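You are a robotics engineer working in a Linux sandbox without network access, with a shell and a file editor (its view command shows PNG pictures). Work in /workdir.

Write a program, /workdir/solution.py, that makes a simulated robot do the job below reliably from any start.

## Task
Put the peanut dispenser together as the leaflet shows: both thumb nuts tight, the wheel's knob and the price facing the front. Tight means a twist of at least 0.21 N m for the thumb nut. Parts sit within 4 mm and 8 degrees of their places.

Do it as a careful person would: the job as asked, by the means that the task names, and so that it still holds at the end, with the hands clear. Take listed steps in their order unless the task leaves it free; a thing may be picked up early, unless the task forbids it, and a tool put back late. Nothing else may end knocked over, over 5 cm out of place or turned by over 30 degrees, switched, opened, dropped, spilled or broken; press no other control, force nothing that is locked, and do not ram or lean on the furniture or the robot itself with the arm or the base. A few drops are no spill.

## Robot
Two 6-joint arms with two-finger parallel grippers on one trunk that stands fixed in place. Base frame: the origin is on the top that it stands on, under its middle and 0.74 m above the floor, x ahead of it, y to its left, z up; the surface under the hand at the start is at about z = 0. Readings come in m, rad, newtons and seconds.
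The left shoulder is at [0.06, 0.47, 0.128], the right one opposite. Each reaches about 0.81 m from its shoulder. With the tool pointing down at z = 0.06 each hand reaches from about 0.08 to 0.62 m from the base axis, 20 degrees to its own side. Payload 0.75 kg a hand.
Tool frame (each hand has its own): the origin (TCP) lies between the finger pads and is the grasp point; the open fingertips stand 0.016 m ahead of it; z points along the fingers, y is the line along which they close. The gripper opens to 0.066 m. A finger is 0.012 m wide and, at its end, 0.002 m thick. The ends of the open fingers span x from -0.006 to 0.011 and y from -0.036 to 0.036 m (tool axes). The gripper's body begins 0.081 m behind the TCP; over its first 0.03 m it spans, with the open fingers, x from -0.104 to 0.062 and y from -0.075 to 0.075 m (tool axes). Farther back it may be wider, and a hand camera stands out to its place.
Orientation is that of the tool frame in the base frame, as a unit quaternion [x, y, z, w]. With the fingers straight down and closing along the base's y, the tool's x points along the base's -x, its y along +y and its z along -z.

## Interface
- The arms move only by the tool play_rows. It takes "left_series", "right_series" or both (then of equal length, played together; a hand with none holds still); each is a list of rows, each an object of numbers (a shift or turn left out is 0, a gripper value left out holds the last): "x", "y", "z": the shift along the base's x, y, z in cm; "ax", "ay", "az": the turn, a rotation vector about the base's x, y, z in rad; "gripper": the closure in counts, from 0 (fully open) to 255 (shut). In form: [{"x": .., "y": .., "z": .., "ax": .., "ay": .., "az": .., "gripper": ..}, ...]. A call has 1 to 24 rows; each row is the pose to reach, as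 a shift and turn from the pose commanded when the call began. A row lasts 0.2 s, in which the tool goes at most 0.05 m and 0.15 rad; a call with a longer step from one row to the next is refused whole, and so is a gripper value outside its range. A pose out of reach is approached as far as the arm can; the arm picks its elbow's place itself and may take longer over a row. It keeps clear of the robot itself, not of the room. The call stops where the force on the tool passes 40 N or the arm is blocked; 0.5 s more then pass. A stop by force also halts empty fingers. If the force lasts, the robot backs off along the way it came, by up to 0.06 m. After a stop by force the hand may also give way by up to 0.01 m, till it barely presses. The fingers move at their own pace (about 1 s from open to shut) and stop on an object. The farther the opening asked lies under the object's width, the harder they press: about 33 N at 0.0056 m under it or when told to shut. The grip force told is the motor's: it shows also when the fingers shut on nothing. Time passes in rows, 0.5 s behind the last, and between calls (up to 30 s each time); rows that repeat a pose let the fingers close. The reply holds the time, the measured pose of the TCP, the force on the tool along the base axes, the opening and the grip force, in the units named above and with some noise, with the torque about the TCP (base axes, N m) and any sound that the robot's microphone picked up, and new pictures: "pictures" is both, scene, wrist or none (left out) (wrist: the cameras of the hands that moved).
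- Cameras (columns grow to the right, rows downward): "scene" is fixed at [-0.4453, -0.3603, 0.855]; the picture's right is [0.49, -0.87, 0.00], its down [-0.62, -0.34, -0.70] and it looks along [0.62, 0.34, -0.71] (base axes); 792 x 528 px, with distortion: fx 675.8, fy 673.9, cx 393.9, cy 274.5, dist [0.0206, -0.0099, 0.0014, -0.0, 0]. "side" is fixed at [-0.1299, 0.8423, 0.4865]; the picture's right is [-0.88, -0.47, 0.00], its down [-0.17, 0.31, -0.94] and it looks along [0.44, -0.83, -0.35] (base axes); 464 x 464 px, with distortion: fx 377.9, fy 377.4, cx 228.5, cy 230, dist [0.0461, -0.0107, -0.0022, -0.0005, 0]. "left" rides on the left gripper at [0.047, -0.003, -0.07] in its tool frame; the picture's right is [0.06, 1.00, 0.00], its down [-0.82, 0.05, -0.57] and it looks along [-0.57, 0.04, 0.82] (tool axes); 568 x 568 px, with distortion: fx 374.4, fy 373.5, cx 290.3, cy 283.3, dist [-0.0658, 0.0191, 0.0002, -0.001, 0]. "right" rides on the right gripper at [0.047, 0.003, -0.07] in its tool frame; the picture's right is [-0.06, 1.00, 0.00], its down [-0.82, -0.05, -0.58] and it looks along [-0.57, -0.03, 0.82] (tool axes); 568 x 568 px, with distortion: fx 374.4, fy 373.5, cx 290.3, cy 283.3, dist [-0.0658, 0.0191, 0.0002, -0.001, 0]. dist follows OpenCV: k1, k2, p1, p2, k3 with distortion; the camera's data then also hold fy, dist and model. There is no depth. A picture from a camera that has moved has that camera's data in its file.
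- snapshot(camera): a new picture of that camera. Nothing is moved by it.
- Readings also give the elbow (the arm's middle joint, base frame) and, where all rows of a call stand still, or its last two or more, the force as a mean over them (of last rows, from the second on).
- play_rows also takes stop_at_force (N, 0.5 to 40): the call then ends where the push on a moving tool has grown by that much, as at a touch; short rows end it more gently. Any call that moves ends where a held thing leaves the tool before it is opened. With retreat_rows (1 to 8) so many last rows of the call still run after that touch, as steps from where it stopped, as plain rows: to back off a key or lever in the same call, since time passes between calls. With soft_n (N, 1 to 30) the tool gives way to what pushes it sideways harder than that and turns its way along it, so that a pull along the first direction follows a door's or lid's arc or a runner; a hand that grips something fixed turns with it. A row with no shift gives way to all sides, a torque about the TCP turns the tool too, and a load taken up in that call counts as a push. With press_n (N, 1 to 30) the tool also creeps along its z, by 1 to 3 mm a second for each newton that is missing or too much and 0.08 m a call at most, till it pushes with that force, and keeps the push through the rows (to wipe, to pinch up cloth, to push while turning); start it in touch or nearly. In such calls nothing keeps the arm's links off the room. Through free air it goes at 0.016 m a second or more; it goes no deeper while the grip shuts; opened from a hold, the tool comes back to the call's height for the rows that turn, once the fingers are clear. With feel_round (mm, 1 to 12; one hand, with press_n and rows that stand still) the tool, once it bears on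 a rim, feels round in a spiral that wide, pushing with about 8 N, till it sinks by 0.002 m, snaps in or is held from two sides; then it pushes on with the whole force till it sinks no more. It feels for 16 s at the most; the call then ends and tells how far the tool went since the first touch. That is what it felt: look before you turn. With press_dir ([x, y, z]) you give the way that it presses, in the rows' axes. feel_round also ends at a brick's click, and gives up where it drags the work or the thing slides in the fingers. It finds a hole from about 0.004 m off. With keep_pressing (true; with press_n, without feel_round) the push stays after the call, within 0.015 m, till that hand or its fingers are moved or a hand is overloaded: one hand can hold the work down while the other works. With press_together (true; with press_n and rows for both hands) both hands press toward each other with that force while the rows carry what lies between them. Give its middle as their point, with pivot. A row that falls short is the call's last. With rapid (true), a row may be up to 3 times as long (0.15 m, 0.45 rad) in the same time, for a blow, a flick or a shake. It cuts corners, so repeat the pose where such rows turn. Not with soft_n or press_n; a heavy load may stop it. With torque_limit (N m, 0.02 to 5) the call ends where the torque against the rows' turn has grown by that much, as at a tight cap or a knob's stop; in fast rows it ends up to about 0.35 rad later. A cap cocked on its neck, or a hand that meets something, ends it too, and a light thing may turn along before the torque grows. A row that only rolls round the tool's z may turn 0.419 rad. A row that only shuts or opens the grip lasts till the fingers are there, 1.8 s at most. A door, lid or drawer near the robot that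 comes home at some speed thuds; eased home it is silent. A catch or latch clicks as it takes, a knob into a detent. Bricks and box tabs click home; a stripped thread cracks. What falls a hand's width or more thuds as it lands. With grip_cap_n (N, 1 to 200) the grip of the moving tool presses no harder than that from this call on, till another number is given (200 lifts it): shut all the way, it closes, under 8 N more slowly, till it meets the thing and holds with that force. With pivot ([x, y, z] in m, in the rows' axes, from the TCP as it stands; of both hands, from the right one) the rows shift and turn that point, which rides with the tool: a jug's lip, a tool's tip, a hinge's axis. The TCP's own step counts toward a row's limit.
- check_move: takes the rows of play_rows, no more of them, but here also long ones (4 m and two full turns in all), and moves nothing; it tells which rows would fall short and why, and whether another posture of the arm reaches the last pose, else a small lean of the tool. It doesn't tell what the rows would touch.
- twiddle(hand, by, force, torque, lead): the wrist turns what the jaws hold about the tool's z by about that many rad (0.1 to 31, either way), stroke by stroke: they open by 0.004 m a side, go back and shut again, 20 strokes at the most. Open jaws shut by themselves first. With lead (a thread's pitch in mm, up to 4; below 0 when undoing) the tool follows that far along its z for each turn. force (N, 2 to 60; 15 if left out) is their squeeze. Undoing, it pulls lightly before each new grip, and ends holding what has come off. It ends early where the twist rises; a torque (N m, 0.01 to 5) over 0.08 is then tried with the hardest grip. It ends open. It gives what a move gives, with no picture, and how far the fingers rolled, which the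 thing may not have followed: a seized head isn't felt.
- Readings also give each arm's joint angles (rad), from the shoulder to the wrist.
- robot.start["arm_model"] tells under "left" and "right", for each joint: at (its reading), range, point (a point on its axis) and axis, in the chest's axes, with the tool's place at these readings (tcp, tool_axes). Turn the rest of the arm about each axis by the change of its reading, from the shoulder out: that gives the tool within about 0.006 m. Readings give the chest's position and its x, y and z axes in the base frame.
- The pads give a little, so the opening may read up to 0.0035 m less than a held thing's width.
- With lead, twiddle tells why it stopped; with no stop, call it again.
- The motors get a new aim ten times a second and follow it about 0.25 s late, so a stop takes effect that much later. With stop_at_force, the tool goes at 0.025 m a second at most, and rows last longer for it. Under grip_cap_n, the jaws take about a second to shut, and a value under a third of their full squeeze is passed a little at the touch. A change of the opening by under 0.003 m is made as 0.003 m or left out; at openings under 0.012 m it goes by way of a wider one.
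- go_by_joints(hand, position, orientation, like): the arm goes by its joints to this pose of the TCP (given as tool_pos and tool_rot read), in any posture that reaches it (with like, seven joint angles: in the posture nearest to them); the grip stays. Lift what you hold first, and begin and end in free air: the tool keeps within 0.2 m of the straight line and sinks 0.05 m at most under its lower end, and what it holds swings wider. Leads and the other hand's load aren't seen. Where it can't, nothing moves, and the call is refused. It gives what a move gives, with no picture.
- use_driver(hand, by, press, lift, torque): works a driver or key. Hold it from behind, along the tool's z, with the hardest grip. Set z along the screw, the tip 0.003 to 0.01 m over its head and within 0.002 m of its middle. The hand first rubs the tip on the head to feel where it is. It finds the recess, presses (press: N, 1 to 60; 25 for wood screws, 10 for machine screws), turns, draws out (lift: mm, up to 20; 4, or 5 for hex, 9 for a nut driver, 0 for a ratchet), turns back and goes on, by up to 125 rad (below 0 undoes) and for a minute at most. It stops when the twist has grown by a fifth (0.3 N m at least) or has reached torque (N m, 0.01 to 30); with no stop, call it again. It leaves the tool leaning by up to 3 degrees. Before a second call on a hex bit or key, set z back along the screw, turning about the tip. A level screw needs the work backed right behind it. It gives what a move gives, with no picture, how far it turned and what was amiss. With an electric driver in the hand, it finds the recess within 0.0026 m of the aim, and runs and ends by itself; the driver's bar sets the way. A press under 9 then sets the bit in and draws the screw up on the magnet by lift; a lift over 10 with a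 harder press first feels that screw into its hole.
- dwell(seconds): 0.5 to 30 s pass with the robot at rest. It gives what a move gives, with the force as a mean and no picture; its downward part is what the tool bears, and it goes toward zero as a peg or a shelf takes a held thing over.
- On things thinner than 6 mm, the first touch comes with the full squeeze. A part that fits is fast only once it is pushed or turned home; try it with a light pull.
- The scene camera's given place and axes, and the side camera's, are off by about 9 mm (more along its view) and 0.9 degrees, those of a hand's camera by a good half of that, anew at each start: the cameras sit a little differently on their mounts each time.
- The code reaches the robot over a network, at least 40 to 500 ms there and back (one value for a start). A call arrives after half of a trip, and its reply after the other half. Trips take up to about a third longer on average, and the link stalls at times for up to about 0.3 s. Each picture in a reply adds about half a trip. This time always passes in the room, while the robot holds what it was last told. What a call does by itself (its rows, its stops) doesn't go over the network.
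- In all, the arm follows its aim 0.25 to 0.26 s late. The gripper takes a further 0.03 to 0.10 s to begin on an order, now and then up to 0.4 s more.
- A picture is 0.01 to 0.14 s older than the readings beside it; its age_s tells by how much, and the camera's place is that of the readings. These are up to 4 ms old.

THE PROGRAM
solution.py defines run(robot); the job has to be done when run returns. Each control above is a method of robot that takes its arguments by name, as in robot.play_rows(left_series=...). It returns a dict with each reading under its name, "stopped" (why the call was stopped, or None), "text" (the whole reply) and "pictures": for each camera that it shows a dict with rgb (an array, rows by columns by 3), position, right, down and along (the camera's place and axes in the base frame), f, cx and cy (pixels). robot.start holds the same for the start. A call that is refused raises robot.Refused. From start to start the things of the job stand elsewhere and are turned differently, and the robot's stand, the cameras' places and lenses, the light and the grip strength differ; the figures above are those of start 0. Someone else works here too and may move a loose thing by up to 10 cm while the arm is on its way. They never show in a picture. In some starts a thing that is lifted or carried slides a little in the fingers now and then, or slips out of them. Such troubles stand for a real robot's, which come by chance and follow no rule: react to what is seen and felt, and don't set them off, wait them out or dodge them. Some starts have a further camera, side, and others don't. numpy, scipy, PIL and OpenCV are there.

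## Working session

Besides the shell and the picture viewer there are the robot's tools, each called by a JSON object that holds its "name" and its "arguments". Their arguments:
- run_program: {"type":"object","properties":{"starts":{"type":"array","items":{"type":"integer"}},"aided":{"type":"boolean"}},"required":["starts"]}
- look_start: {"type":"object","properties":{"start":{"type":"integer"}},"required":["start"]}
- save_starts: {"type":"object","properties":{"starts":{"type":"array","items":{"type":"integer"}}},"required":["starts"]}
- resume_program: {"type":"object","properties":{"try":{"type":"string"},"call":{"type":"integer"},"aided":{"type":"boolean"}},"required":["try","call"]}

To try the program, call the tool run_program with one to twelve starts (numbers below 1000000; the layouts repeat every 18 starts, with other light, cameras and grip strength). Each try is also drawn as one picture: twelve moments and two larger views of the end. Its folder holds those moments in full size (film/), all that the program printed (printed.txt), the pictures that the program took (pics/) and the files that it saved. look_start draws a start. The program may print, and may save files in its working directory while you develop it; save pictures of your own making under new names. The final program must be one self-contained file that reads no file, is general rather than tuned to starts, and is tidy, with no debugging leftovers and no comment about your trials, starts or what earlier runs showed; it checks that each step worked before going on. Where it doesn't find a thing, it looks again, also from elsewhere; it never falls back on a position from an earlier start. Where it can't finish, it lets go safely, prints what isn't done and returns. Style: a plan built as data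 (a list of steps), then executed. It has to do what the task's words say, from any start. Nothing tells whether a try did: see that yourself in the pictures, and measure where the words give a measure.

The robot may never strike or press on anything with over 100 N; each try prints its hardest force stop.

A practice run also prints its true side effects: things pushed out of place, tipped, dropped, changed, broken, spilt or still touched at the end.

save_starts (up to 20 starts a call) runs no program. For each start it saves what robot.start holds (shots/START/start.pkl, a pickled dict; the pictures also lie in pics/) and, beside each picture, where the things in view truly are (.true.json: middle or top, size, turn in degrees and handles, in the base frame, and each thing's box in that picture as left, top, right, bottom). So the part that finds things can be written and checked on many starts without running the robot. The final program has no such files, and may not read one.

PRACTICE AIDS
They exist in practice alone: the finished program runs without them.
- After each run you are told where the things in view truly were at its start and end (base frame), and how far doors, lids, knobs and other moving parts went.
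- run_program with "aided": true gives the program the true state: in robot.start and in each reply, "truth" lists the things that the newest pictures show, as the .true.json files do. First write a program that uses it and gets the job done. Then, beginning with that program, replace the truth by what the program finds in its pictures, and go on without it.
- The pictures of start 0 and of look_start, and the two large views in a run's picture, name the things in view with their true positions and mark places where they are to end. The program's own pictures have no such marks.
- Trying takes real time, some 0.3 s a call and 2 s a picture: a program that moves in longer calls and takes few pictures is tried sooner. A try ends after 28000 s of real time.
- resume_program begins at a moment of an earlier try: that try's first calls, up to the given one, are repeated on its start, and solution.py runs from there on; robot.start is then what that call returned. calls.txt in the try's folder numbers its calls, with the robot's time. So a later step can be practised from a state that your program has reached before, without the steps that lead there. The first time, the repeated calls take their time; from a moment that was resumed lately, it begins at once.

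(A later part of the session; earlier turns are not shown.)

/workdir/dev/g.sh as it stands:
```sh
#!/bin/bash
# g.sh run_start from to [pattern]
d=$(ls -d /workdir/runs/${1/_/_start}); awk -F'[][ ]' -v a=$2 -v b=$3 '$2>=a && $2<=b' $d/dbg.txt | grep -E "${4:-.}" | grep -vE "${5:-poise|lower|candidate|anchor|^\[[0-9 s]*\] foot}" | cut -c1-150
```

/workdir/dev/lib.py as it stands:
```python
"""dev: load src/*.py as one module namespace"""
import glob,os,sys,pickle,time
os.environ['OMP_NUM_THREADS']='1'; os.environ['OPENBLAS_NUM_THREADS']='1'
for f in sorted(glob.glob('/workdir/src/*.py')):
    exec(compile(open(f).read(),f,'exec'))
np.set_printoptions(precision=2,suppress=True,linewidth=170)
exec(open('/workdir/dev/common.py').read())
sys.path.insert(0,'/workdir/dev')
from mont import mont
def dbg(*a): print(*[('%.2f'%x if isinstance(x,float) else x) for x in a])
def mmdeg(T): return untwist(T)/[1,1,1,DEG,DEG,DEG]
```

```bash
cd /workdir && dev/g.sh 029_84 880 960 "poise|lower|track|in hand|ATTEMPT|at " XXX | cut -c1-220 | head -120
```

```text
[880 1479s]    in hand 0.61 321 [ 0.17  0.07 -0.12 -0.19 -0.67  0.13]
[880 1479s]    track 0.64 807 [ 0.06 -0.06  0.39  0.11 -0.03 -0.13]
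[880 1479s]    at [ 0.65  0.54 -0.57 -0.05 -0.96 -0.68]
[887 1488s]    track 0.73 665 [-0.28 -0.44 -0.61  0.22  0.05  0.11]
[889 1493s]    track 0.73 752 [ 0.26 -0.33  0.61  0.51 -0.   -0.26]
[893 1506s]       poise [ 2.49  0.   20.92  1.43] 29.82 [  5.96  28.66  70.87 -29.84 -97.51  50.43] [0. 0. 0. 0. 0. 0.]
[894 1508s]       poise [-1.39  0.    0.17 -0.26] 0.02 [-3.32 -0.32  0.    0.    0.   -0.  ] [-2. -0. -0.  0.  0.  0.]
[895 1509s]       poise [-0.67  0.    0.32 -0.09] -0.80 [-0.  -2.7  0.   0.   0.  -0. ] [-2. -0. -0.  0.  0.  0.]
[896 1509s]       poise [-0.89  0.    0.17 -0.13] -0.99 [-2.12 -2.77  0.    0.    0.   -0.  ] [-2. -0. -0.  0.  0.  0.]
[897 1511s]       poise [-0.38  0.    0.21 -0.09] -1.39 [-0.   -3.84  0.    0.    0.   -0.  ] [-2. -0. -0.  0.  0.  0.]
[898 1512s]       lower 20.62 [ 0.38 -0.21] [-0.  14.3  0.   0.   0.  -0. ] [-2.6, -2.1, 0.7]
[899 1514s]       lower 13.64 [0.62 0.07] [ -3.47   3.59  17.12   0.   -28.     0.  ] [0.5, 0.8, 3.3]
[900 1515s]       lower 7.46 [-0.45  0.19] [-0.   16.89 -2.95  0.    0.    0.  ] [-3.7, -2.3, 1.2]
[901 1516s]       lower 1.54 [-1.27 -0.53] [ 1.06 14.91 -0.    0.    0.    0.  ] [-5.9, -5.5, -2.1]
[902 1517s]       lower -1.38 [-1.37 -0.45] [1.   0.52 4.32 0.   0.   0.  ] [-0.9, -1.2, 1.1]
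[902 1517s]       poise [ 1.36 -0.   11.9   0.87] -0.38 [  3.27 -24.82  39.86 -17.55 -51.41  30.65] [-2. -0. -0.  0.  0.  0.]
[903 1519s]       poise [ 0.01  0.    0.47 -0.  ] 0.33 [ 0.  -0.3  0.   0.   0.  -0. ] [-1. -0.  2.  0.  1.  0.]
[904 1520s]       lower -3.61 [-0.38  1.06] [0.   7.99 0.   0.   0.   0.  ] [-0.6, -0.8, 2.6]
[914 1547s]    in hand 0.73 578 [ 0.11  0.02 -0.    0.5  -0.05  0.29]
[914 1547s]    track 0.72 677 [-1.25  0.23  0.1  -0.13  0.01  0.12]
[914 1547s]    at [ 0.73  2.99 29.59 -0.82 -0.71 -0.13]
[914 1547s]       poise [ 3.89 -0.   30.37 -0.82] 15.59 [  8.55 -37.06 105.82   0.   -95.36 -13.18] [0. 0. 0. 0. 0. 0.]
[915 1549s]       poise [ 0.57  0.   -0.53  0.25] -0.66 [ 0.    0.03 -0.    0.    0.    0.  ] [-0.  0.  0.  0.  1.  0.]
[916 1549s]    in hand 0.77 578 [-0.01 -0.    0.01 -0.   -0.03 -0.  ]
[916 1549s]    track 0.70 633 [-0.2  -0.28  0.32 -0.14  0.04  0.24]
[916 1549s]    at [ 0.66  0.35 13.01  0.29  0.37 -0.09]
[916 1549s]       poise [ 0.69  0.   -0.07 -0.01] 0.51 [ 1.52  1.36 -0.    0.    0.   -0.  ] [-0.  0.  0.  0.  1.  0.]
[917 1551s]       poise [ 0.05  0.   -0.08 -0.02] 0.62 [ 0.    1.63 -0.    0.    0.   -0.  ] [-0.  0.  0.  0.  1.  0.]
[918 1552s]       lower 5.50 [-0.31 -1.07] [0.   7.77 0.   0.   0.   0.  ] [-0.3, -0.1, 5.2]
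[919 1554s]       lower 5.17 [-0.47 -0.58] [0.   7.74 0.   0.   0.   0.  ] [-2.8, -5.8, 3.2]
[920 1555s]       lower 3.85 [-0.6  -1.34] [ 0.   10.75  0.    0.    0.    0.  ] [-2.8, -3.7, 5.6]
[921 1556s]       lower 3.96 [-0.65 -1.67] [0.   7.73 0.   0.   0.   0.  ] [-1.4, -1.7, 5.7]
[921 1556s] ATTEMPT hopper [0. 0.] [-1.68  0.63  8.46] 3.96 q2 1.43
[922 1556s]    in hand 0.78 578 [ 0.01 -0.   -0.05 -0.05 -0.61  0.01]
[922 1556s]    track 0.60 642 [ 0.23  0.54  0.35  0.04 -0.02  0.03]
[922 1556s]    at [-0.23  0.48  8.17  0.23 -0.46  0.19]
[922 1556s]       poise [ 0.19 -0.    0.4   0.25] -4.79 [  0.   -11.72   1.4    0.     0.     0.  ] [-0.  0.  0.  0.  1.  0.]
[923 1558s]       poise [-0.91  0.   -0.23  0.17] -1.24 [-2.02 -2.07 -0.    0.    0.    0.  ] [-0.  0.  0.  0.  2.  0.]
[924 1559s]       poise [-0.44  0.   -1.44 -0.06] -0.93 [-0.97  1.97 -5.    0.    0.   -0.  ] [-0.  0.  0.  3.  2.  0.]
[925 1561s]       poise [ 1.18  0.    3.58 -0.25] 1.37 [  2.6   -4.59  12.44   0.   -17.41  -0.  ] [-0.  0.  0.  2.  2. -1.]
[926 1562s]       poise [-0.55  0.   -0.6  -0.21] -1.71 [-1.21 -2.08 -2.1   0.    0.   -0.  ] [-1.  0.  0.  2.  2. -1.]
[927 1563s]       poise [ 0.44  0.    0.83 -0.07] -0.86 [ 0.96 -4.21  2.9   0.    0.   -0.  ] [-1.  0.  0.  1.  2.  1.]
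[928 1564s]       poise [-0.46  0.   -1.32 -0.16] -3.00 [-1.01 -2.95 -4.58  0.    0.   -0.  ] [-1.  0. -2.  1.  2.  1.]
[929 1566s]       poise [ 1.4   0.   -0.36 -0.09] 1.79 [ 3.06  5.03 -0.    0.    0.   -0.  ] [-1.  0. -2.  1.  0.  1.]
[930 1567s]       poise [-0.12  0.    0.53 -0.34] 3.63 [-0.    6.6   1.85  0.    0.   -0.  ] [-2.  0. -2.  1.  0.  1.]
[931 1568s]       poise [-0.9   0.   -0.8   0.22] -1.05 [-1.96 -0.05 -2.78  0.    0.    0.  ] [-2.  0. -4.  1.  0.  1.]
[932 1569s]       poise [ 1.48  0.   -0.07  0.26] -1.86 [ 3.23 -3.89 -0.    0.    0.    0.  ] [-2.  0. -4. -0.  0.  1.]
[933 1570s]       poise [1.54 0.   0.08 0.09] -1.96 [ 3.36 -4.54  0.    0.    0.    0.  ] [ 1.  0. -4. -0.  0.  1.]
[934 1572s]       poise [ 0.17  0.    0.27 -0.09] -1.76 [ 0.   -4.61  0.    0.    0.   -0.  ] [ 2.  0. -4. -0.  0.  1.]
[935 1573s]       lower 4.87 [-0.09 -0.49] [0.   7.75 0.   0.   0.   0.  ] [-4.6, -7.0, -3.3]
[936 1574s]       lower 4.87 [-0.93 -1.28] [0.   7.74 0.   0.   0.   0.  ] [-1.5, -2.4, 4.0]
[937 1576s]       lower 3.32 [-1.15 -1.57] [ 0.   10.72  0.    0.    0.    0.  ] [-5.1, -6.3, 2.7]
[937 1576s] ATTEMPT hopper [0. 0.] [-1.59  1.13  7.82] 3.32 q2 1.44
[938 1576s]    in hand 0.77 578 [ 0.   -0.   -0.07 -0.09 -0.77 -0.  ]
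[938 1576s]    track 0.62 574 [ 0.09 -0.26  0.25 -0.17  0.01  0.02]
[938 1576s]    at [-0.69  1.16  7.66  0.54 -0.64  0.1 ]
[938 1576s]       poise [-3.96 -0.    1.71 -0.42] -4.84 [ -8.74 -13.9    5.94  16.42   0.    -6.68] [ 2.  0. -4. -0.  0.  1.]
[939 1578s]       poise [0.82 0.   0.98 0.1 ] 0.26 [ 1.8  -2.11  3.4   0.    0.    0.  ] [ 2.  0. -3. -1.  1.  1.]
[940 1579s]       poise [-0.44  0.   -0.19  0.13] -0.66 [-0.98 -0.89 -0.    0.    0.    0.  ] [ 1.  0. -3. -1.  1.  1.]
[941 1580s]       poise [0.   0.   0.2  0.26] -0.53 [ 0.  -1.7  0.   0.   0.   0. ] [ 1.  0. -3. -1.  1.  1.]
[942 1581s]       lower 3.79 [0.13 0.13] [0.   7.75 0.   0.   0.   0.  ] [-2.4, -2.8, 0.2]
[943 1582s]       lower 3.60 [-0.11  0.02] [0.   7.76 0.   0.   0.   0.  ] [-1.3, -1.0, 5.6]
[944 1584s]       lower 3.50 [-0.31 -0.07] [ 0.   10.75  0.    0.    0.    0.  ] [-2.2, -3.4, 6.4]
[945 1585s]       lower 3.30 [-0.48 -1.  ] [ 0.   13.74  0.    0.    0.    0.  ] [-4.6, -6.7, 5.9]
[945 1585s] ATTEMPT hopper [0. 0.] [-1.    0.47  7.8 ] 3.30 q2 1.44
[946 1585s]    in hand 0.78 579 [ 0.03 -0.   -0.04 -0.03 -0.56  0.01]
[946 1585s]    track 0.61 560 [ 0.6   1.09 -0.42 -1.05 -0.03 -0.4 ]
[946 1585s]    at [ 0.91 -0.07  8.25 -0.16  0.48  0.45]
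[946 1585s]       poise [ 0.13  0.   -0.7   0.54] -4.25 [ 0.   -7.42 -2.42  0.    0.    8.67] [ 1.  0. -3. -1.  1.  1.]
[947 1589s]       poise [ 0.74  0.   -0.24  0.12] -1.31 [ 1.62 -2.16 -0.    0.    0.    0.  ] [ 1.  0. -3. -1.  2.  2.]
[948 1590s]       poise [ 0.11  0.   -0.07 -0.14] -0.89 [ 0.   -1.73 -0.    0.    0.   -0.  ] [ 2.  0. -3. -1.  2.  2.]
[949 1591s]       lower 4.37 [ 0.88 -0.55] [0.   7.74 0.   0.   0.   0.  ] [-4.0, -5.9, -1.8]
[950 1592s]       lower 4.00 [ 0.16 -1.69] [0.   7.73 0.   0.   0.   0.  ] [-2.9, -4.3, 3.1]
[951 1594s]       lower 3.80 [-0.39 -2.04] [ 0.   10.71  0.    0.    0.    0.  ] [-4.1, -6.9, 1.7]
[951 1594s] ATTEMPT hopper [0.25 0.  ] [-1.8   0.35  8.3 ] 3.80 q2 1.43
[952 1594s]    in hand 0.79 579 [-0.01 -0.   -0.03 -0.02 -0.39 -0.  ]
[952 1594s]    track 0.59 606 [ 0.53  0.36 -0.02 -0.09  0.   -0.02]
[952 1594s]    at [-0.84 -0.14  8.35 -0.25  0.17 -0.1 ]
[952 1594s]       poise [-0.67 -0.    0.96 -0.22] -4.45 [ -1.47 -12.52   3.34   0.     0.    -0.  ] [ 2.  0. -3. -1.  2.  2.]
[953 1598s]       poise [-0.07  0.   -1.11  0.15] -1.47 [-0.   -0.08 -3.88  0.    0.    0.  ] [ 2.  0. -3. -1.  3.  2.]
[954 1600s]       poise [ 0.86  0.    0.33 -0.2 ] 2.73 [ 1.89  5.2   0.    0.    0.   -0.  ] [ 2.  0. -3. -1.  3.  7.]
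[955 1601s]       poise [-0.52  0.    1.26  0.01] 1.84 [-1.13  0.58  4.37  0.    0.    0.  ] [ 2.  0. -3. -1.  3.  7.]
[956 1602s]       poise [ 0.26  0.    1.11 -0.33] 0.10 [ 0.   -2.85  3.87  0.    0.   -0.  ] [ 2.  0.  2. -0.  3.  7.]
[957 1603s]       poise [ 0.46  0.   -1.98 -0.33] -3.70 [ 1.01 -2.6  -6.87  0.    0.   -0.  ] [ 2.  0. -1. -0.  3.  7.]
[958 1605s]       poise [-0.93  0.    1.31 -0.15] 2.23 [-2.04  1.29  4.55  0.    0.   -0.  ] [ 1.  0. -1. -0.  4.  3.]
[959 1606s]       poise [ 1.28  0.    1.67 -0.24] -2.24 [ 2.81 -9.58  5.82  0.    0.   -0.  ] [ 1. -3.  3. -1.  4.  3.]
[960 1607s]       poise [-1.03  0.   -1.16 -0.19] -1.35 [-2.26  0.31 -4.04  0.    0.   -0.  ] [ 1. -3.  1. -1.  4.  3.]
```

```bash
cd /workdir && dev/g.sh 029_84 960 1400 "ATTEMPT|TROUBLE|FETCH|placed" XXX | cut -c1-200 | head -70; echo; dev/g.sh 029_78 600 1100 "ATTEMPT|TROUBLE|FETCH|placed" XXX | cut -c1-200 | head -50
```

```text
[966 1615s] ATTEMPT hopper [0.25 0.  ] [-0.26  2.27  9.47] 4.97 q2 1.43
[977 1628s] ATTEMPT hopper [0.25 0.  ] [-0.54  1.61  6.92] 2.42 q2 1.43
[984 1636s] ATTEMPT hopper [0.25 0.  ] [2.15 1.74 7.04] 2.54 q2 1.44
[1000 1658s] ATTEMPT hopper [0.25 0.  ] [-1.85 -1.3   8.91] 4.41 q2 1.44
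[1006 1668s] ATTEMPT hopper [0.25 0.  ] [-1.92  0.76  8.52] 4.02 q2 1.43
[1016 1680s] ATTEMPT hopper [0.25 0.  ] [-2.24  0.07  9.27] 4.77 q2 1.43
[1024 1692s] ATTEMPT hopper [0.25 0.  ] [-1.6   1.49  9.94] 5.44 q2 1.46
[1042 1714s] ATTEMPT hopper [0.25 0.  ] [2.25 0.75 8.28] 3.78 q2 1.45
[1052 1729s] ATTEMPT hopper [0.25 0.  ] [-0.84  2.02  8.52] 4.02 q2 1.44
[1058 1736s] ATTEMPT hopper [0.25 0.  ] [-0.87  0.97  7.76] 3.26 q2 1.44
[1074 1758s] ATTEMPT hopper [ 0.25 -0.25] [1.72 1.29 8.46] 3.96 q2 1.44
[1090 1780s] ATTEMPT hopper [ 0.25 -0.25] [-0.22 -3.08  8.25] 3.75 q2 1.46
[1101 1795s] ATTEMPT hopper [ 0.25 -0.25] [0.97 1.18 7.61] 3.11 q2 1.45
[1105 1801s] ATTEMPT hopper [ 0.25 -0.25] [0.08 1.79 6.57] 2.07 q2 1.44
[1122 1823s] ATTEMPT hopper [ 0.25 -0.25] [-1.49  0.91  8.37] 3.87 q2 1.43
[1135 1841s] ATTEMPT hopper [ 0.25 -0.25] [ 0.66 -0.31  7.86] 3.36 q2 1.47
[1157 1871s] ATTEMPT hopper [ 0.   -0.25] [-1.71  0.58  7.83] 3.33 q2 1.46
[1170 1889s] ATTEMPT hopper [ 0.   -0.25] [-1.73  0.17  7.44] 2.94 q2 1.47
[1178 1901s] ATTEMPT hopper [ 0.   -0.25] [-0.18  1.47  6.16] 1.66 q2 1.50
[1187 1911s] ATTEMPT hopper [ 0.   -0.25] [-1.39  0.84  7.1 ] 2.60 q2 1.50
[1187 1911s] TROUBLE the hopper does not go in
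[1211 1951s] placed wheel 0.76 246 3.44 1.03 [-0.8   3.    0.69 -0.71 -1.19 -0.47]
[1211 1951s] FETCH hopper hopper right tilt 20 [0.72] None
[1246 2011s] ATTEMPT hopper [0. 0.] [-2.44  0.19  8.99] 4.49 q2 1.39
[1262 2032s] ATTEMPT hopper [0. 0.] [-2.73  0.8   8.91] 4.41 q2 1.38
[1274 2049s] ATTEMPT hopper [0. 0.] [-1.58  2.01  9.22] 4.72 q2 1.40
[1294 2076s] ATTEMPT hopper [0. 0.] [-1.86  1.27  8.57] 4.07 q2 1.40
[1304 2091s] ATTEMPT hopper [0. 0.] [-2.01  1.79  7.68] 3.18 q2 1.40
[1320 2110s] ATTEMPT hopper [0. 0.] [0.26 2.47 8.12] 3.62 q2 1.42
[1330 2122s] ATTEMPT hopper [0. 0.] [-2.49  1.75  7.43] 2.93 q2 1.42
[1341 2135s] ATTEMPT hopper [0. 0.] [-1.26  2.48  7.38] 2.88 q2 1.42
[1352 2148s] ATTEMPT hopper [0. 0.] [-1.24  1.33  8.24] 3.74 q2 1.42
[1365 2164s] ATTEMPT hopper [0. 0.] [-1.25  1.07  7.68] 3.18 q2 1.43
[1375 2178s] ATTEMPT hopper [0. 0.] [-1.34  1.24  7.72] 3.22 q2 1.45
[1387 2193s] ATTEMPT hopper [0. 0.] [-2.18  0.77  7.37] 2.87 q2 1.45
[1397 2207s] ATTEMPT hopper [0. 0.] [-0.41 -0.94  7.23] 2.73 q2 1.44

[619 1183s] FETCH spout spout right tilt 10 [0.64] None
[650 1224s] ATTEMPT spout [0. 0.] [ 0.59 -2.64 21.22] -1.28 q2 1.56
[661 1236s] ATTEMPT spout [0. 0.] [0.22 0.62 2.48] 1.98 q2 1.60
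[668 1244s] ATTEMPT spout [-0.25 -0.5 ] [ 0.83 -0.37  2.44] 1.94 q2 1.61
[688 1267s] ATTEMPT spout [-0.75 -0.25] [-0.07 -0.36  2.21] 1.71 q2 1.60
[699 1280s] ATTEMPT spout [-1.25  0.25] [-0.39 -0.34  2.7 ] 2.20 q2 1.61
[708 1290s] ATTEMPT spout [-1.  1.] [0.01 0.19 2.85] 2.35 q2 1.60
[719 1303s] ATTEMPT spout [-1.25  1.  ] [-0.29  0.17  2.93] 2.43 q2 1.60
[727 1313s] ATTEMPT spout [-1.25  1.  ] [-0.9   0.46  8.06] 7.56 q2 1.59
[737 1324s] ATTEMPT spout [-0.75 -1.75] [ 0.63 -0.44  2.88] 2.38 q2 1.62
[752 1342s] ATTEMPT spout [-1.  -1.5] [-0.04 -0.32  2.47] 1.97 q2 1.62
[763 1354s] ATTEMPT spout [1.  1.5] [ 0.03 -0.19  3.03] 2.53 q2 1.62
[784 1379s] ATTEMPT spout [1.  1.5] [-0.26  0.21  3.11] 2.61 q2 1.61
[799 1397s] ATTEMPT spout [1.  1.5] [ 0.48 -0.25  2.75] 2.25 q2 1.62
[808 1407s] ATTEMPT spout [1.  1.5] [0.19 0.14 3.11] 2.61 q2 1.61
[828 1430s] ATTEMPT spout [-1.  -1.5] [0.49 0.08 2.52] 2.02 q2 1.61
[835 1438s] ATTEMPT spout [-1.  -1.5] [-0.31  0.4   7.29] 6.79 q2 1.61
[844 1449s] ATTEMPT spout [-1.  -1.5] [-0.17  0.31  2.73] 2.23 q2 1.60
[861 1469s] ATTEMPT spout [-1.  -1.5] [-0.22 -0.31  2.71] 2.21 q2 1.62
[873 1483s] ATTEMPT spout [-1.  -1.5] [-0.1  -0.56  2.51] 2.01 q2 1.62
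[893 1506s] ATTEMPT spout [1.25 1.5 ] [0.59 0.21 3.12] 2.62 q2 1.62
[901 1515s] ATTEMPT spout [-1.25 -1.5 ] [ 0.11 -0.43  2.85] 2.35 q2 1.62
[909 1524s] ATTEMPT spout [-1.25 -1.5 ] [ 0.07 -0.03  2.59] 2.09 q2 1.61
[917 1533s] ATTEMPT spout [-1.25 -1.5 ] [ 0.09 -0.32  2.52] 2.02 q2 1.62
[927 1545s] ATTEMPT spout [-1.25 -1.5 ] [ 0.19 -0.51  2.83] 2.33 q2 1.61
[927 1545s] TROUBLE the spout does not go in
[955 1591s] FETCH spout spout right tilt 0 [0.48] None
[994 1661s] ATTEMPT spout [0. 0.] [ 1.17 -0.75 21.53] -0.97 q2 1.42
[1003 1671s] ATTEMPT spout [0. 0.] [-0.29 -0.02  0.28] -0.22 q2 1.47
[1013 1682s] placed spout 0.59 732 0.71 -0.08 [ 0.55  0.57 -0.24  0.26 -0.08 -0.16]
[1013 1682s] FETCH housing housing right tilt 0 [0.3] None
[1069 1765s] ATTEMPT housing [0. 0.] [-0.04  1.38  4.71] 0.21 q2 1.32
[1080 1780s] placed housing 0.74 628 0.39 0.19 [-0.28  0.38  0.04  0.27 -0.03  0.15]
[1080 1780s] FETCH wheel wheel right tilt -10 [0.59] None
```

```bash
cd /workdir && python dev/att.py 029; cat dev/att.py; cat dev/w_main.py
```

```text
029
  dish       [1, 4, 3, 2, 4, 1, 1, 3, 2, 3, 2, 4] 2.5
  cup        [2, 2, 2, 2, 2, 2, 2, 2, 3, 2, 2, 2] 2.1
  bridge     [2, 2, 4, 3, 6, 5, 2, 4, 2, 5, 2, 5] 3.5
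  left nut   [11, 4, 1, 1, 1, 1, 5, 3, 1, 1, 4, 1] 2.8
  right nut  [1, 1, 1, 1, 2, 1, 2, 1, 1, 1, 2, 1] 1.2
  spout      [2, 2, 2, 2, 2, 26, 3, 2, 2, 2, 2, 2] 4.1
  housing    [1, 1, 3, 1, 1, 1, 1, 1, 1, 1, 2, 1] 1.2
  wheel      [2, 2, 2, 2, 2, 2, 2, 2, 2, 2, 2, 2] 2.0
  hopper     [2, 1, 1, 1, 1, 2, 1, 2, 2, 1, 2, 39] 4.6
  lid        [1, 1, 1, 1, 2, 1, 3, 1, 1, 1, 1, 1] 1.2
  plate      [1, 1, 2, 3, 1, 4, 2, 1, 1, 1, 3, 2] 1.8
  poise tries by q2 {1.2: (13, 5.7, 1), 1.4: (186, 7.0, 34), 1.6: (91, 6.6, 17), 1.8: (31, 6.5, 4), 2.0: (5, 4.0, 0)}
  above pct [-4.13 -2.83 -1.14  0.02  1.13  2.76  4.43]
import sys,glob,re,collections,numpy as np
np.set_printoptions(precision=2,suppress=True,linewidth=170)
for run in sys.argv[1:]:
    by=collections.defaultdict(list); pz=collections.defaultdict(list); low=[]
    for d in sorted(glob.glob('/workdir/runs/%s_start*'%run)):
        n=0; cnt=collections.Counter(); ab=[]
        for l in open(d+'/dbg.txt'):
            if '   at [' in l: n=0; ab=[]
            m=re.search(r'poise \[.*?\] (\S+) \[',l)
            if m: n+=1; ab.append(float(m.group(1)))
            m=re.search(r'ATTEMPT (.*?) \[.*q2 (\S+)',l)
            if m:
                cnt[m.group(1)]+=1; pz[round(float(m.group(2))*5)/5].append(n); low+=ab[1:]
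        for k,v in cnt.items(): by[k].append(v)
    print(run)
    for k,v in by.items(): print('  %-10s'%k,v,'%.1f'%np.mean(v))
    print('  poise tries by q2',{k:(len(v),round(float(np.mean(v)),1),int(np.sum(np.array(v)>=14))) for k,v in sorted(pz.items())})
    print('  above pct',np.percentile(low,[1,5,25,50,75,95,99]))
RESUME=None
real_run=run
def run(robot):
    global PROXY, Job
    robot=PROXY=Proxy(robot)
    try:
        if RESUME:
            job=restore(robot,RESUME); job.survey=lambda:None; Job=lambda robot:job
        real_run(robot)
        dbg('END','real %.0fs'%(time.time()-robot.t0),'cpu %.0fs'%time.process_time())
    except Exception as e:
        import traceback; dbg(traceback.format_exc()); print('CRASHED',repr(e))
    finally: robot.save()
```

```bash
cd /workdir && dev/g.sh 029_78 640 700 "lower|track|in hand|ATTEMPT|at |host" XXX | cut -c1-200 | head -70; echo; dev/g.sh 029_84 1395 1450 "lower|track|in hand|ATTEMPT|at |host|placed" XXX | cut -c1-200 | head -40; dev/g.sh 029_84 700 890 "placed|host" XXX | cut -c1-200 | tail -20
```

```text
[641 1213s]    in hand 0.50 746 [ 0.71 -0.06 -1.57 -0.09  0.21  0.17]
[641 1213s]    track 0.71 632 [-0.41 -0.42  0.7   0.18  0.02 -0.06]
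[641 1213s]    host 0.79 76 [-0.02 -0.01 -0.01  0.    0.   -0.08]
[641 1213s]    at [ 0.23  1.59 55.36  0.33  0.28 -0.57]
[648 1221s]    in hand 0.48 701 [-0.09 -0.    0.08  0.04 -0.23  0.02]
[648 1221s]    track 0.69 569 [ 0.36  0.01 -0.11 -0.02 -0.04 -0.09]
[648 1221s]    host 0.77 47 [ 0.01  0.13  0.   -0.    0.    0.17]
[648 1221s]    at [ 0.09 -0.7  30.27  0.27 -0.12 -0.38]
[649 1222s]       lower 2.94 [2.33 0.08] [0.   7.65 0.   0.   0.   0.  ] [0.4, -1.3, 3.5]
[650 1224s]       lower -1.28 [2.64 0.59] [0.   6.45 0.   0.   0.   0.  ] [-1.6, -3.9, 1.2]
[650 1224s] ATTEMPT spout [0. 0.] [ 0.59 -2.64 21.22] -1.28 q2 1.56
[651 1225s]       lower 8.37 [ 0.21 -1.68] [ -3.47   0.    21.     0.   -34.66  -0.  ] [1.4, 1.2, 3.6]
[652 1226s]       lower 5.24 [-0.49 -1.33] [-2.35  5.17  3.57  0.    0.   -0.  ] [0.6, 1.4, 3.7]
[653 1227s]       lower 1.55 [-0.1  -0.72] [-0.    5.09  3.7   0.    0.   -0.  ] [-0.7, -1.0, 2.4]
[654 1228s]       lower -1.76 [0.14 0.68] [ -0.     2.13   1.85   0.     0.   -13.78] [0.8, 0.7, 2.3]
[655 1228s]    in hand 0.49 746 [ 0.1   0.01 -0.11 -0.11  0.2  -0.  ]
[655 1228s]    track 0.71 501 [-0.13 -0.15  0.11 -0.07  0.02  0.16]
[655 1228s]    host 0.81 96 [ 0.39  0.01 -0.09  0.    0.03  0.01]
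[655 1228s]    at [ 0.35  0.06  6.25 -0.32 -0.97  0.23]
[658 1232s]       lower 2.34 [-0.7   0.06] [0.   7.64 0.   0.   0.   0.  ] [-3.3, -1.8, 3.1]
[659 1234s]       lower 2.00 [-0.68  0.17] [0.   5.12 0.   0.   0.   0.  ] [-5.3, -7.8, 5.7]
[660 1235s]       lower 2.08 [-0.62  0.22] [0.   7.37 0.   0.   0.   0.  ] [-1.2, -1.6, 8.1]
[661 1236s]       lower 1.98 [-0.62  0.22] [ 0.   10.55  0.    0.    0.    0.  ] [-0.7, -1.7, 12.7]
[661 1236s] ATTEMPT spout [0. 0.] [0.22 0.62 2.48] 1.98 q2 1.60
[662 1236s]    in hand 0.48 701 [-0.07 -0.01  0.08  0.07 -0.15  0.01]
[662 1236s]    track 0.72 478 [ 0.09  0.02 -0.03  0.02  0.04 -0.01]
[662 1236s]    host 0.85 74 [-0.01  0.01 -0.13  0.    0.02  0.01]
[662 1236s]    at [ 0.38  0.47  2.42  0.14 -0.51 -0.01]
[664 1239s]       lower 3.46 [-0.06  1.03] [0.   7.64 0.   0.   0.   0.  ] [-2.2, -4.6, -0.3]
[665 1240s]       lower 2.14 [-0.02  1.28] [0.   7.58 0.   0.   0.   0.  ] [-1.2, -3.4, 5.3]
[666 1241s]       lower 2.14 [-0.02  1.28] [0.   4.68 0.   0.   0.   0.  ] [-1.2, -2.8, 6.9]
[667 1243s]       lower 2.02 [-0.06  1.23] [0.   7.68 0.   0.   0.   0.  ] [-0.7, -2.0, 6.9]
[668 1244s]       lower 1.94 [-0.13  1.08] [ 0.   10.42  0.    0.    0.    0.  ] [-5.7, -8.7, 7.0]
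[668 1244s] ATTEMPT spout [-0.25 -0.5 ] [ 0.83 -0.37  2.44] 1.94 q2 1.61
[669 1244s]    in hand 0.48 705 [ 0.01  0.01 -0.01  0.02  0.   -0.  ]
[669 1244s]    track 0.72 478 [-0.   -0.12  0.02  0.04 -0.01 -0.07]
[669 1244s]    host 0.84 72 [-0.01  0.01 -0.1   0.    0.03  0.01]
[669 1244s]    at [ 0.7  -0.37  2.43  0.33 -0.47 -0.12]
[684 1263s]       lower 4.51 [-0.57  0.62] [0.   7.63 0.   0.   0.   0.  ] [-1.9, -8.0, 0.5]
[685 1264s]       lower 1.83 [0.05 0.62] [0.   7.64 0.   0.   0.   0.  ] [-4.6, -12.1, 2.9]
[686 1265s]       lower 1.83 [0.05 0.62] [0. 4. 0. 0. 0. 0.] [-2.8, -9.1, 3.9]
[687 1266s]       lower 1.73 [0.05 0.62] [0. 7. 0. 0. 0. 0.] [-5.7, -14.1, 7.0]
[688 1267s]       lower 1.71 [0.11 0.68] [0.   9.78 0.   0.   0.   0.  ] [-6.0, -14.1, 7.0]
[688 1267s] ATTEMPT spout [-0.75 -0.25] [-0.07 -0.36  2.21] 1.71 q2 1.60
[689 1267s]    in hand 0.48 703 [-0.02  0.01  0.   -0.04 -0.07  0.02]
[689 1267s]    track 0.71 499 [-0.22  0.13 -0.21 -0.04  0.01  0.04]
[689 1267s]    host 0.77 98 [-0.    0.01 -0.13  0.    0.04  0.  ]
[689 1267s]    at [ 0.11 -0.12  2.41  0.37 -0.98 -0.01]
[695 1275s]       lower 7.41 [-0.45  0.92] [0.   7.62 0.   0.   0.   0.  ] [-0.8, -6.5, 6.6]
[696 1277s]       lower 3.10 [0.6  1.17] [0.   7.64 0.   0.   0.   0.  ] [1.1, -3.3, 2.8]
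[697 1278s]       lower 2.30 [0.49 0.87] [0.   6.78 0.   0.   0.   0.  ] [1.4, -3.1, 8.7]
[698 1279s]       lower 2.20 [0.59 0.86] [0.   8.01 0.   0.   0.   0.  ] [-3.8, -9.3, 5.4]
[699 1280s]       lower 2.20 [0.59 0.86] [ 0.  10.8  0.   0.   0.   0. ] [-4.0, -9.9, 10.6]
[699 1280s] ATTEMPT spout [-1.25  0.25] [-0.39 -0.34  2.7 ] 2.20 q2 1.61
[700 1280s]    in hand 0.49 697 [ 0.02 -0.02 -0.03  0.04 -0.03 -0.04]
[700 1280s]    track 0.72 473 [ 0.24  0.19  0.05  0.05  0.04 -0.02]
[700 1280s]    host 0.85 75 [ 0.    0.02 -0.12  0.    0.03  0.  ]
[700 1280s]    at [-0.2  -0.61  2.68 -0.15 -0.32  0.  ]

[1395 2205s]       lower 2.94 [1.34 0.23] [0.   7.36 0.   0.   0.   0.  ] [-3.1, -4.3, 3.2]
[1396 2206s]       lower 2.92 [1.23 0.09] [0.   9.48 0.   0.   0.   0.  ] [-5.2, -6.0, 1.0]
[1397 2207s]       lower 2.73 [ 0.93 -0.42] [ 0.   12.44  0.    0.    0.    0.  ] [-5.0, -6.4, 4.5]
[1397 2207s] ATTEMPT hopper [0. 0.] [-0.41 -0.94  7.23] 2.73 q2 1.44
[1398 2207s]    in hand 0.78 586 [ 0.01  0.   -0.   -0.   -0.17 -0.  ]
[1398 2207s]    track 0.56 559 [-0.13 -0.37 -0.13 -0.18 -0.   -0.03]
[1398 2207s]    host 0.00 0 [ 0.  0. -0.  0.  0. -0.]
[1398 2207s]    at [-0.53 -0.8   7.36  0.03 -0.55  0.23]
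[1407 2221s]       lower 3.26 [0.56 0.71] [0.   7.72 0.   0.   0.   0.  ] [-1.3, -1.6, 1.7]
[1408 2223s]       lower 3.16 [0.56 0.61] [0.   7.19 0.   0.   0.   0.  ] [-1.7, -3.1, 3.6]
[1409 2224s]       lower 2.99 [ 0.44 -1.55] [0.   9.97 0.   0.   0.   0.  ] [-4.2, -6.3, 1.1]
[1409 2224s] ATTEMPT hopper [0.25 0.  ] [-1.3  -0.45  7.49] 2.99 q2 1.44
[1410 2224s]    in hand 0.78 586 [ 0.02  0.   -0.04  0.   -0.52 -0.01]
[1410 2224s]    track 0.58 559 [-0.15  0.48  0.01 -0.1   0.02 -0.05]
[1410 2224s]    host 0.00 0 [ 0.  0.  0.  0.  0. -0.]
[1410 2224s]    at [-0.02 -0.3   7.53  0.02 -0.81  0.13]
[1424 2244s]       lower 5.99 [-0.97  0.24] [0.   7.71 0.   0.   0.   0.  ] [-2.9, -4.2, -3.5]
[1425 2245s]       lower 4.26 [-1.58  0.03] [0.  7.7 0.  0.  0.  0. ] [-1.4, -2.2, 0.4]
[1426 2247s]       lower 0.80 [-2.9  0.5] [0.   7.69 0.   0.   0.   0.  ] [-4.5, -3.8, -3.6]
[1426 2247s] ATTEMPT hopper [0.25 0.25] [0.72 3.15 5.3 ] 0.80 q2 1.46
[1427 2248s]       lower 7.53 [-0.54  1.22] [4.26 4.16 4.46 0.   0.   0.  ] [0.7, -0.2, 3.0]
[1428 2249s]       lower 6.65 [-0.44  0.1 ] [ 2.73  9.24 -1.72  0.    0.   -0.  ] [-1.8, -3.2, 0.3]
[1429 2250s]       lower 5.23 [-0.57 -0.03] [ 1.14  9.58  1.52  0.    0.   -0.  ] [0.8, 1.1, 7.6]
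[1430 2252s]       lower 5.14 [-0.82 -0.39] [0.91 6.37 1.82 0.   0.   0.  ] [0.5, -1.7, 6.6]
[1431 2253s]       lower 5.04 [-0.82 -0.39] [0.   8.18 3.25 0.   0.   0.  ] [3.1, 1.9, 12.5]
[1432 2254s]       lower 5.04 [-0.8  -0.29] [ 0.   11.18  3.25  0.    0.    0.  ] [-4.0, -4.1, 7.1]
[1433 2254s]    in hand 0.81 586 [ 0.01  0.   -0.01 -0.02  0.09  0.01]
[1433 2254s]    track 0.51 350 [ 0.7   6.74  0.39 -0.06  0.02 -0.12]
[1433 2254s]    host 0.96 26 [ 1.33  0.    0.01 -0.    0.01  0.29]
[1433 2254s]    at [ 6.85  0.99 -1.34 -0.22 -0.27  0.23]
[1439 2264s]    track 0.56 427 [-1.01 -0.   -0.15  0.04  0.03  0.  ]
[1439 2264s] placed hopper 0.85 634 8.98 -1.20 [ 8.06  2.58 -1.97  0.23  0.64  0.2 ]
[1442 2277s]    track 0.74 727 [-0.59 -8.35 -0.05  0.18  0.21 -0.09]
[1442 2277s] placed hopper 0.78 471 2.45 1.09 [-0.65  2.4   0.93  0.08 -0.12  0.21]
[1445 2287s]    track 0.72 789 [ 0.02 -0.57 -0.71  0.19  0.11  0.14]
[1445 2287s] placed hopper 0.74 470 1.53 1.99 [ 0.04  1.73  1.42  0.26 -0.42 -0.1 ]
[1448 2295s]    track 0.66 734 [ 1.45 -0.25  0.5   0.18 -0.11  0.17]
[1448 2295s]    host 0.77 670 [ 0.14  0.01  0.01  0.01 -0.06  0.  ]
[762 1315s]    host 0.93 33 [ 0.01  0.11 -0.01  0.   -0.    0.04]
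[764 1317s]    host 0.96 30 [ 0.01  0.07 -0.   -0.   -0.   -0.04]
[772 1326s]    host 0.92 47 [ 0.03  0.07 -0.06  0.    0.    0.01]
[776 1330s]    host 0.92 70 [ 0.02  0.03 -0.09  0.    0.01  0.  ]
[782 1338s] placed spout 0.66 764 0.28 -0.77 [ 0.12  0.28 -0.99  0.01 -0.44 -0.56]
[814 1388s]    host 0.58 398 [-0.13 -0.04 -0.06  0.02 -0.03  0.31]
[817 1391s]    host 0.45 285 [-0.03 -0.07 -0.11  0.01 -0.   -0.23]
[826 1402s]    host 0.39 206 [ 0.51 -0.08 -0.04 -0.01  0.05 -0.4 ]
[832 1410s] placed housing 0.78 596 0.81 -0.12 [-0.69 -0.01 -0.34  0.19 -0.26 -0.57]
[855 1449s]    host 0.76 198 [ 0.14  0.04 -0.12  0.01 -0.04  0.02]
[857 1452s]    host 0.92 33 [ 0.16  0.13  0.    0.   -0.   -0.04]
[863 1458s]    host 0.90 34 [ 0.14 -0.14 -0.09 -0.   -0.01  0.38]
[880 1479s]    host 0.71 192 [ 0.47 -1.37 -0.2   0.06 -0.05  0.72]
[887 1488s] placed wheel 0.77 320 0.98 -1.66 [ 3.22  0.97 -1.5   0.12 -9.84 -0.77]
[889 1493s]    host 0.83 354 [ 0.04  0.14 -0.05  0.   -0.03 -0.19]
```

```bash
cd /workdir && cat dev/show.py; ls runs/029_start84 | head -20; ls runs/029_start84/*.jpg | wc -l; ls runs/029_start78 | head -80
```

```text
exec(open('/workdir/dev/lib.py').read())
# show.py run:call,call ... [-c cols] [-s scale]: pictures with the noted outlines
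args=sys.argv[1:]; cols=3; sc=0.67
if '-c' in args: i=args.index('-c'); cols=int(args[i+1]); del args[i:i+2]
if '-s' in args: i=args.index('-s'); sc=float(args[i+1]); del args[i:i+2]
class A: joints=None
ims=[]
for a in args:
    r,calls=a.split(':'); d=glob.glob('/workdir/runs/'+r.replace('_','_start'))[0]
    log,notes=pickle.load(open(d+'/log.pkl','rb')); snaps=[l for l in log if l[1]=='snapshot']
    if '-' in calls: lo,hi=map(int,calls.split('-')); sel=[l for l in snaps if lo<=l[0]<=hi]
    else: sel=[[l for l in snaps if l[0]<=int(c)][-1] for c in calls.split(',')]
    for n,_,kw,rep in sel:
        p=Picture(picture_data(d,log,n),A); ns=[x for x in notes if x[1]==n]
        its=[(SHAPES[k],f) for k,f in ns[-1][4]] if ns else []
        ims.append(draw(p,[(s,f,[o for o in its if o[1] is not f]) for s,f in its],1.5,True,'%s:%d %s'%(r,n,'%s %s'%(ns[-1][0],ns[-1][4][0][0]) if ns else '')))
if os.path.exists('v/a.jpg'): os.remove('v/a.jpg')
mont(ims,cols,'v/a.jpg',sc); print(len(ims))
calls.txt
ck0.pkl
ck1.pkl
ck10.pkl
ck11.pkl
ck2.pkl
ck3.pkl
ck4.pkl
ck5.pkl
ck6.pkl
ck7.pkl
ck8.pkl
ck9.pkl
dbg.txt
film
film.png
log.pkl
moves.pkl
pics
printed.txt
0
calls.txt
ck0.pkl
ck1.pkl
ck10.pkl
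ck11.pkl
ck12.pkl
ck2.pkl
ck3.pkl
ck4.pkl
ck5.pkl
ck6.pkl
ck7.pkl
ck8.pkl
ck9.pkl
dbg.txt
film
film.png
log.pkl
moves.pkl
pics
printed.txt
solution.pyls: cannot access 'runs/029_start84/*.jpg': No such file or directory
```

```bash
cd /workdir && python dev/show.py 029_84:889,914,916,946,1410,1433 -c 3 -s 0.67 && python dev/show.py 029_78:662 -c 1 -s 1 >/dev/null; cp v/a.jpg v/b.jpg; python dev/show.py 029_84:889,914,916,946,1410,1433 -c 3 -s 0.67
```

```text
6
6
```

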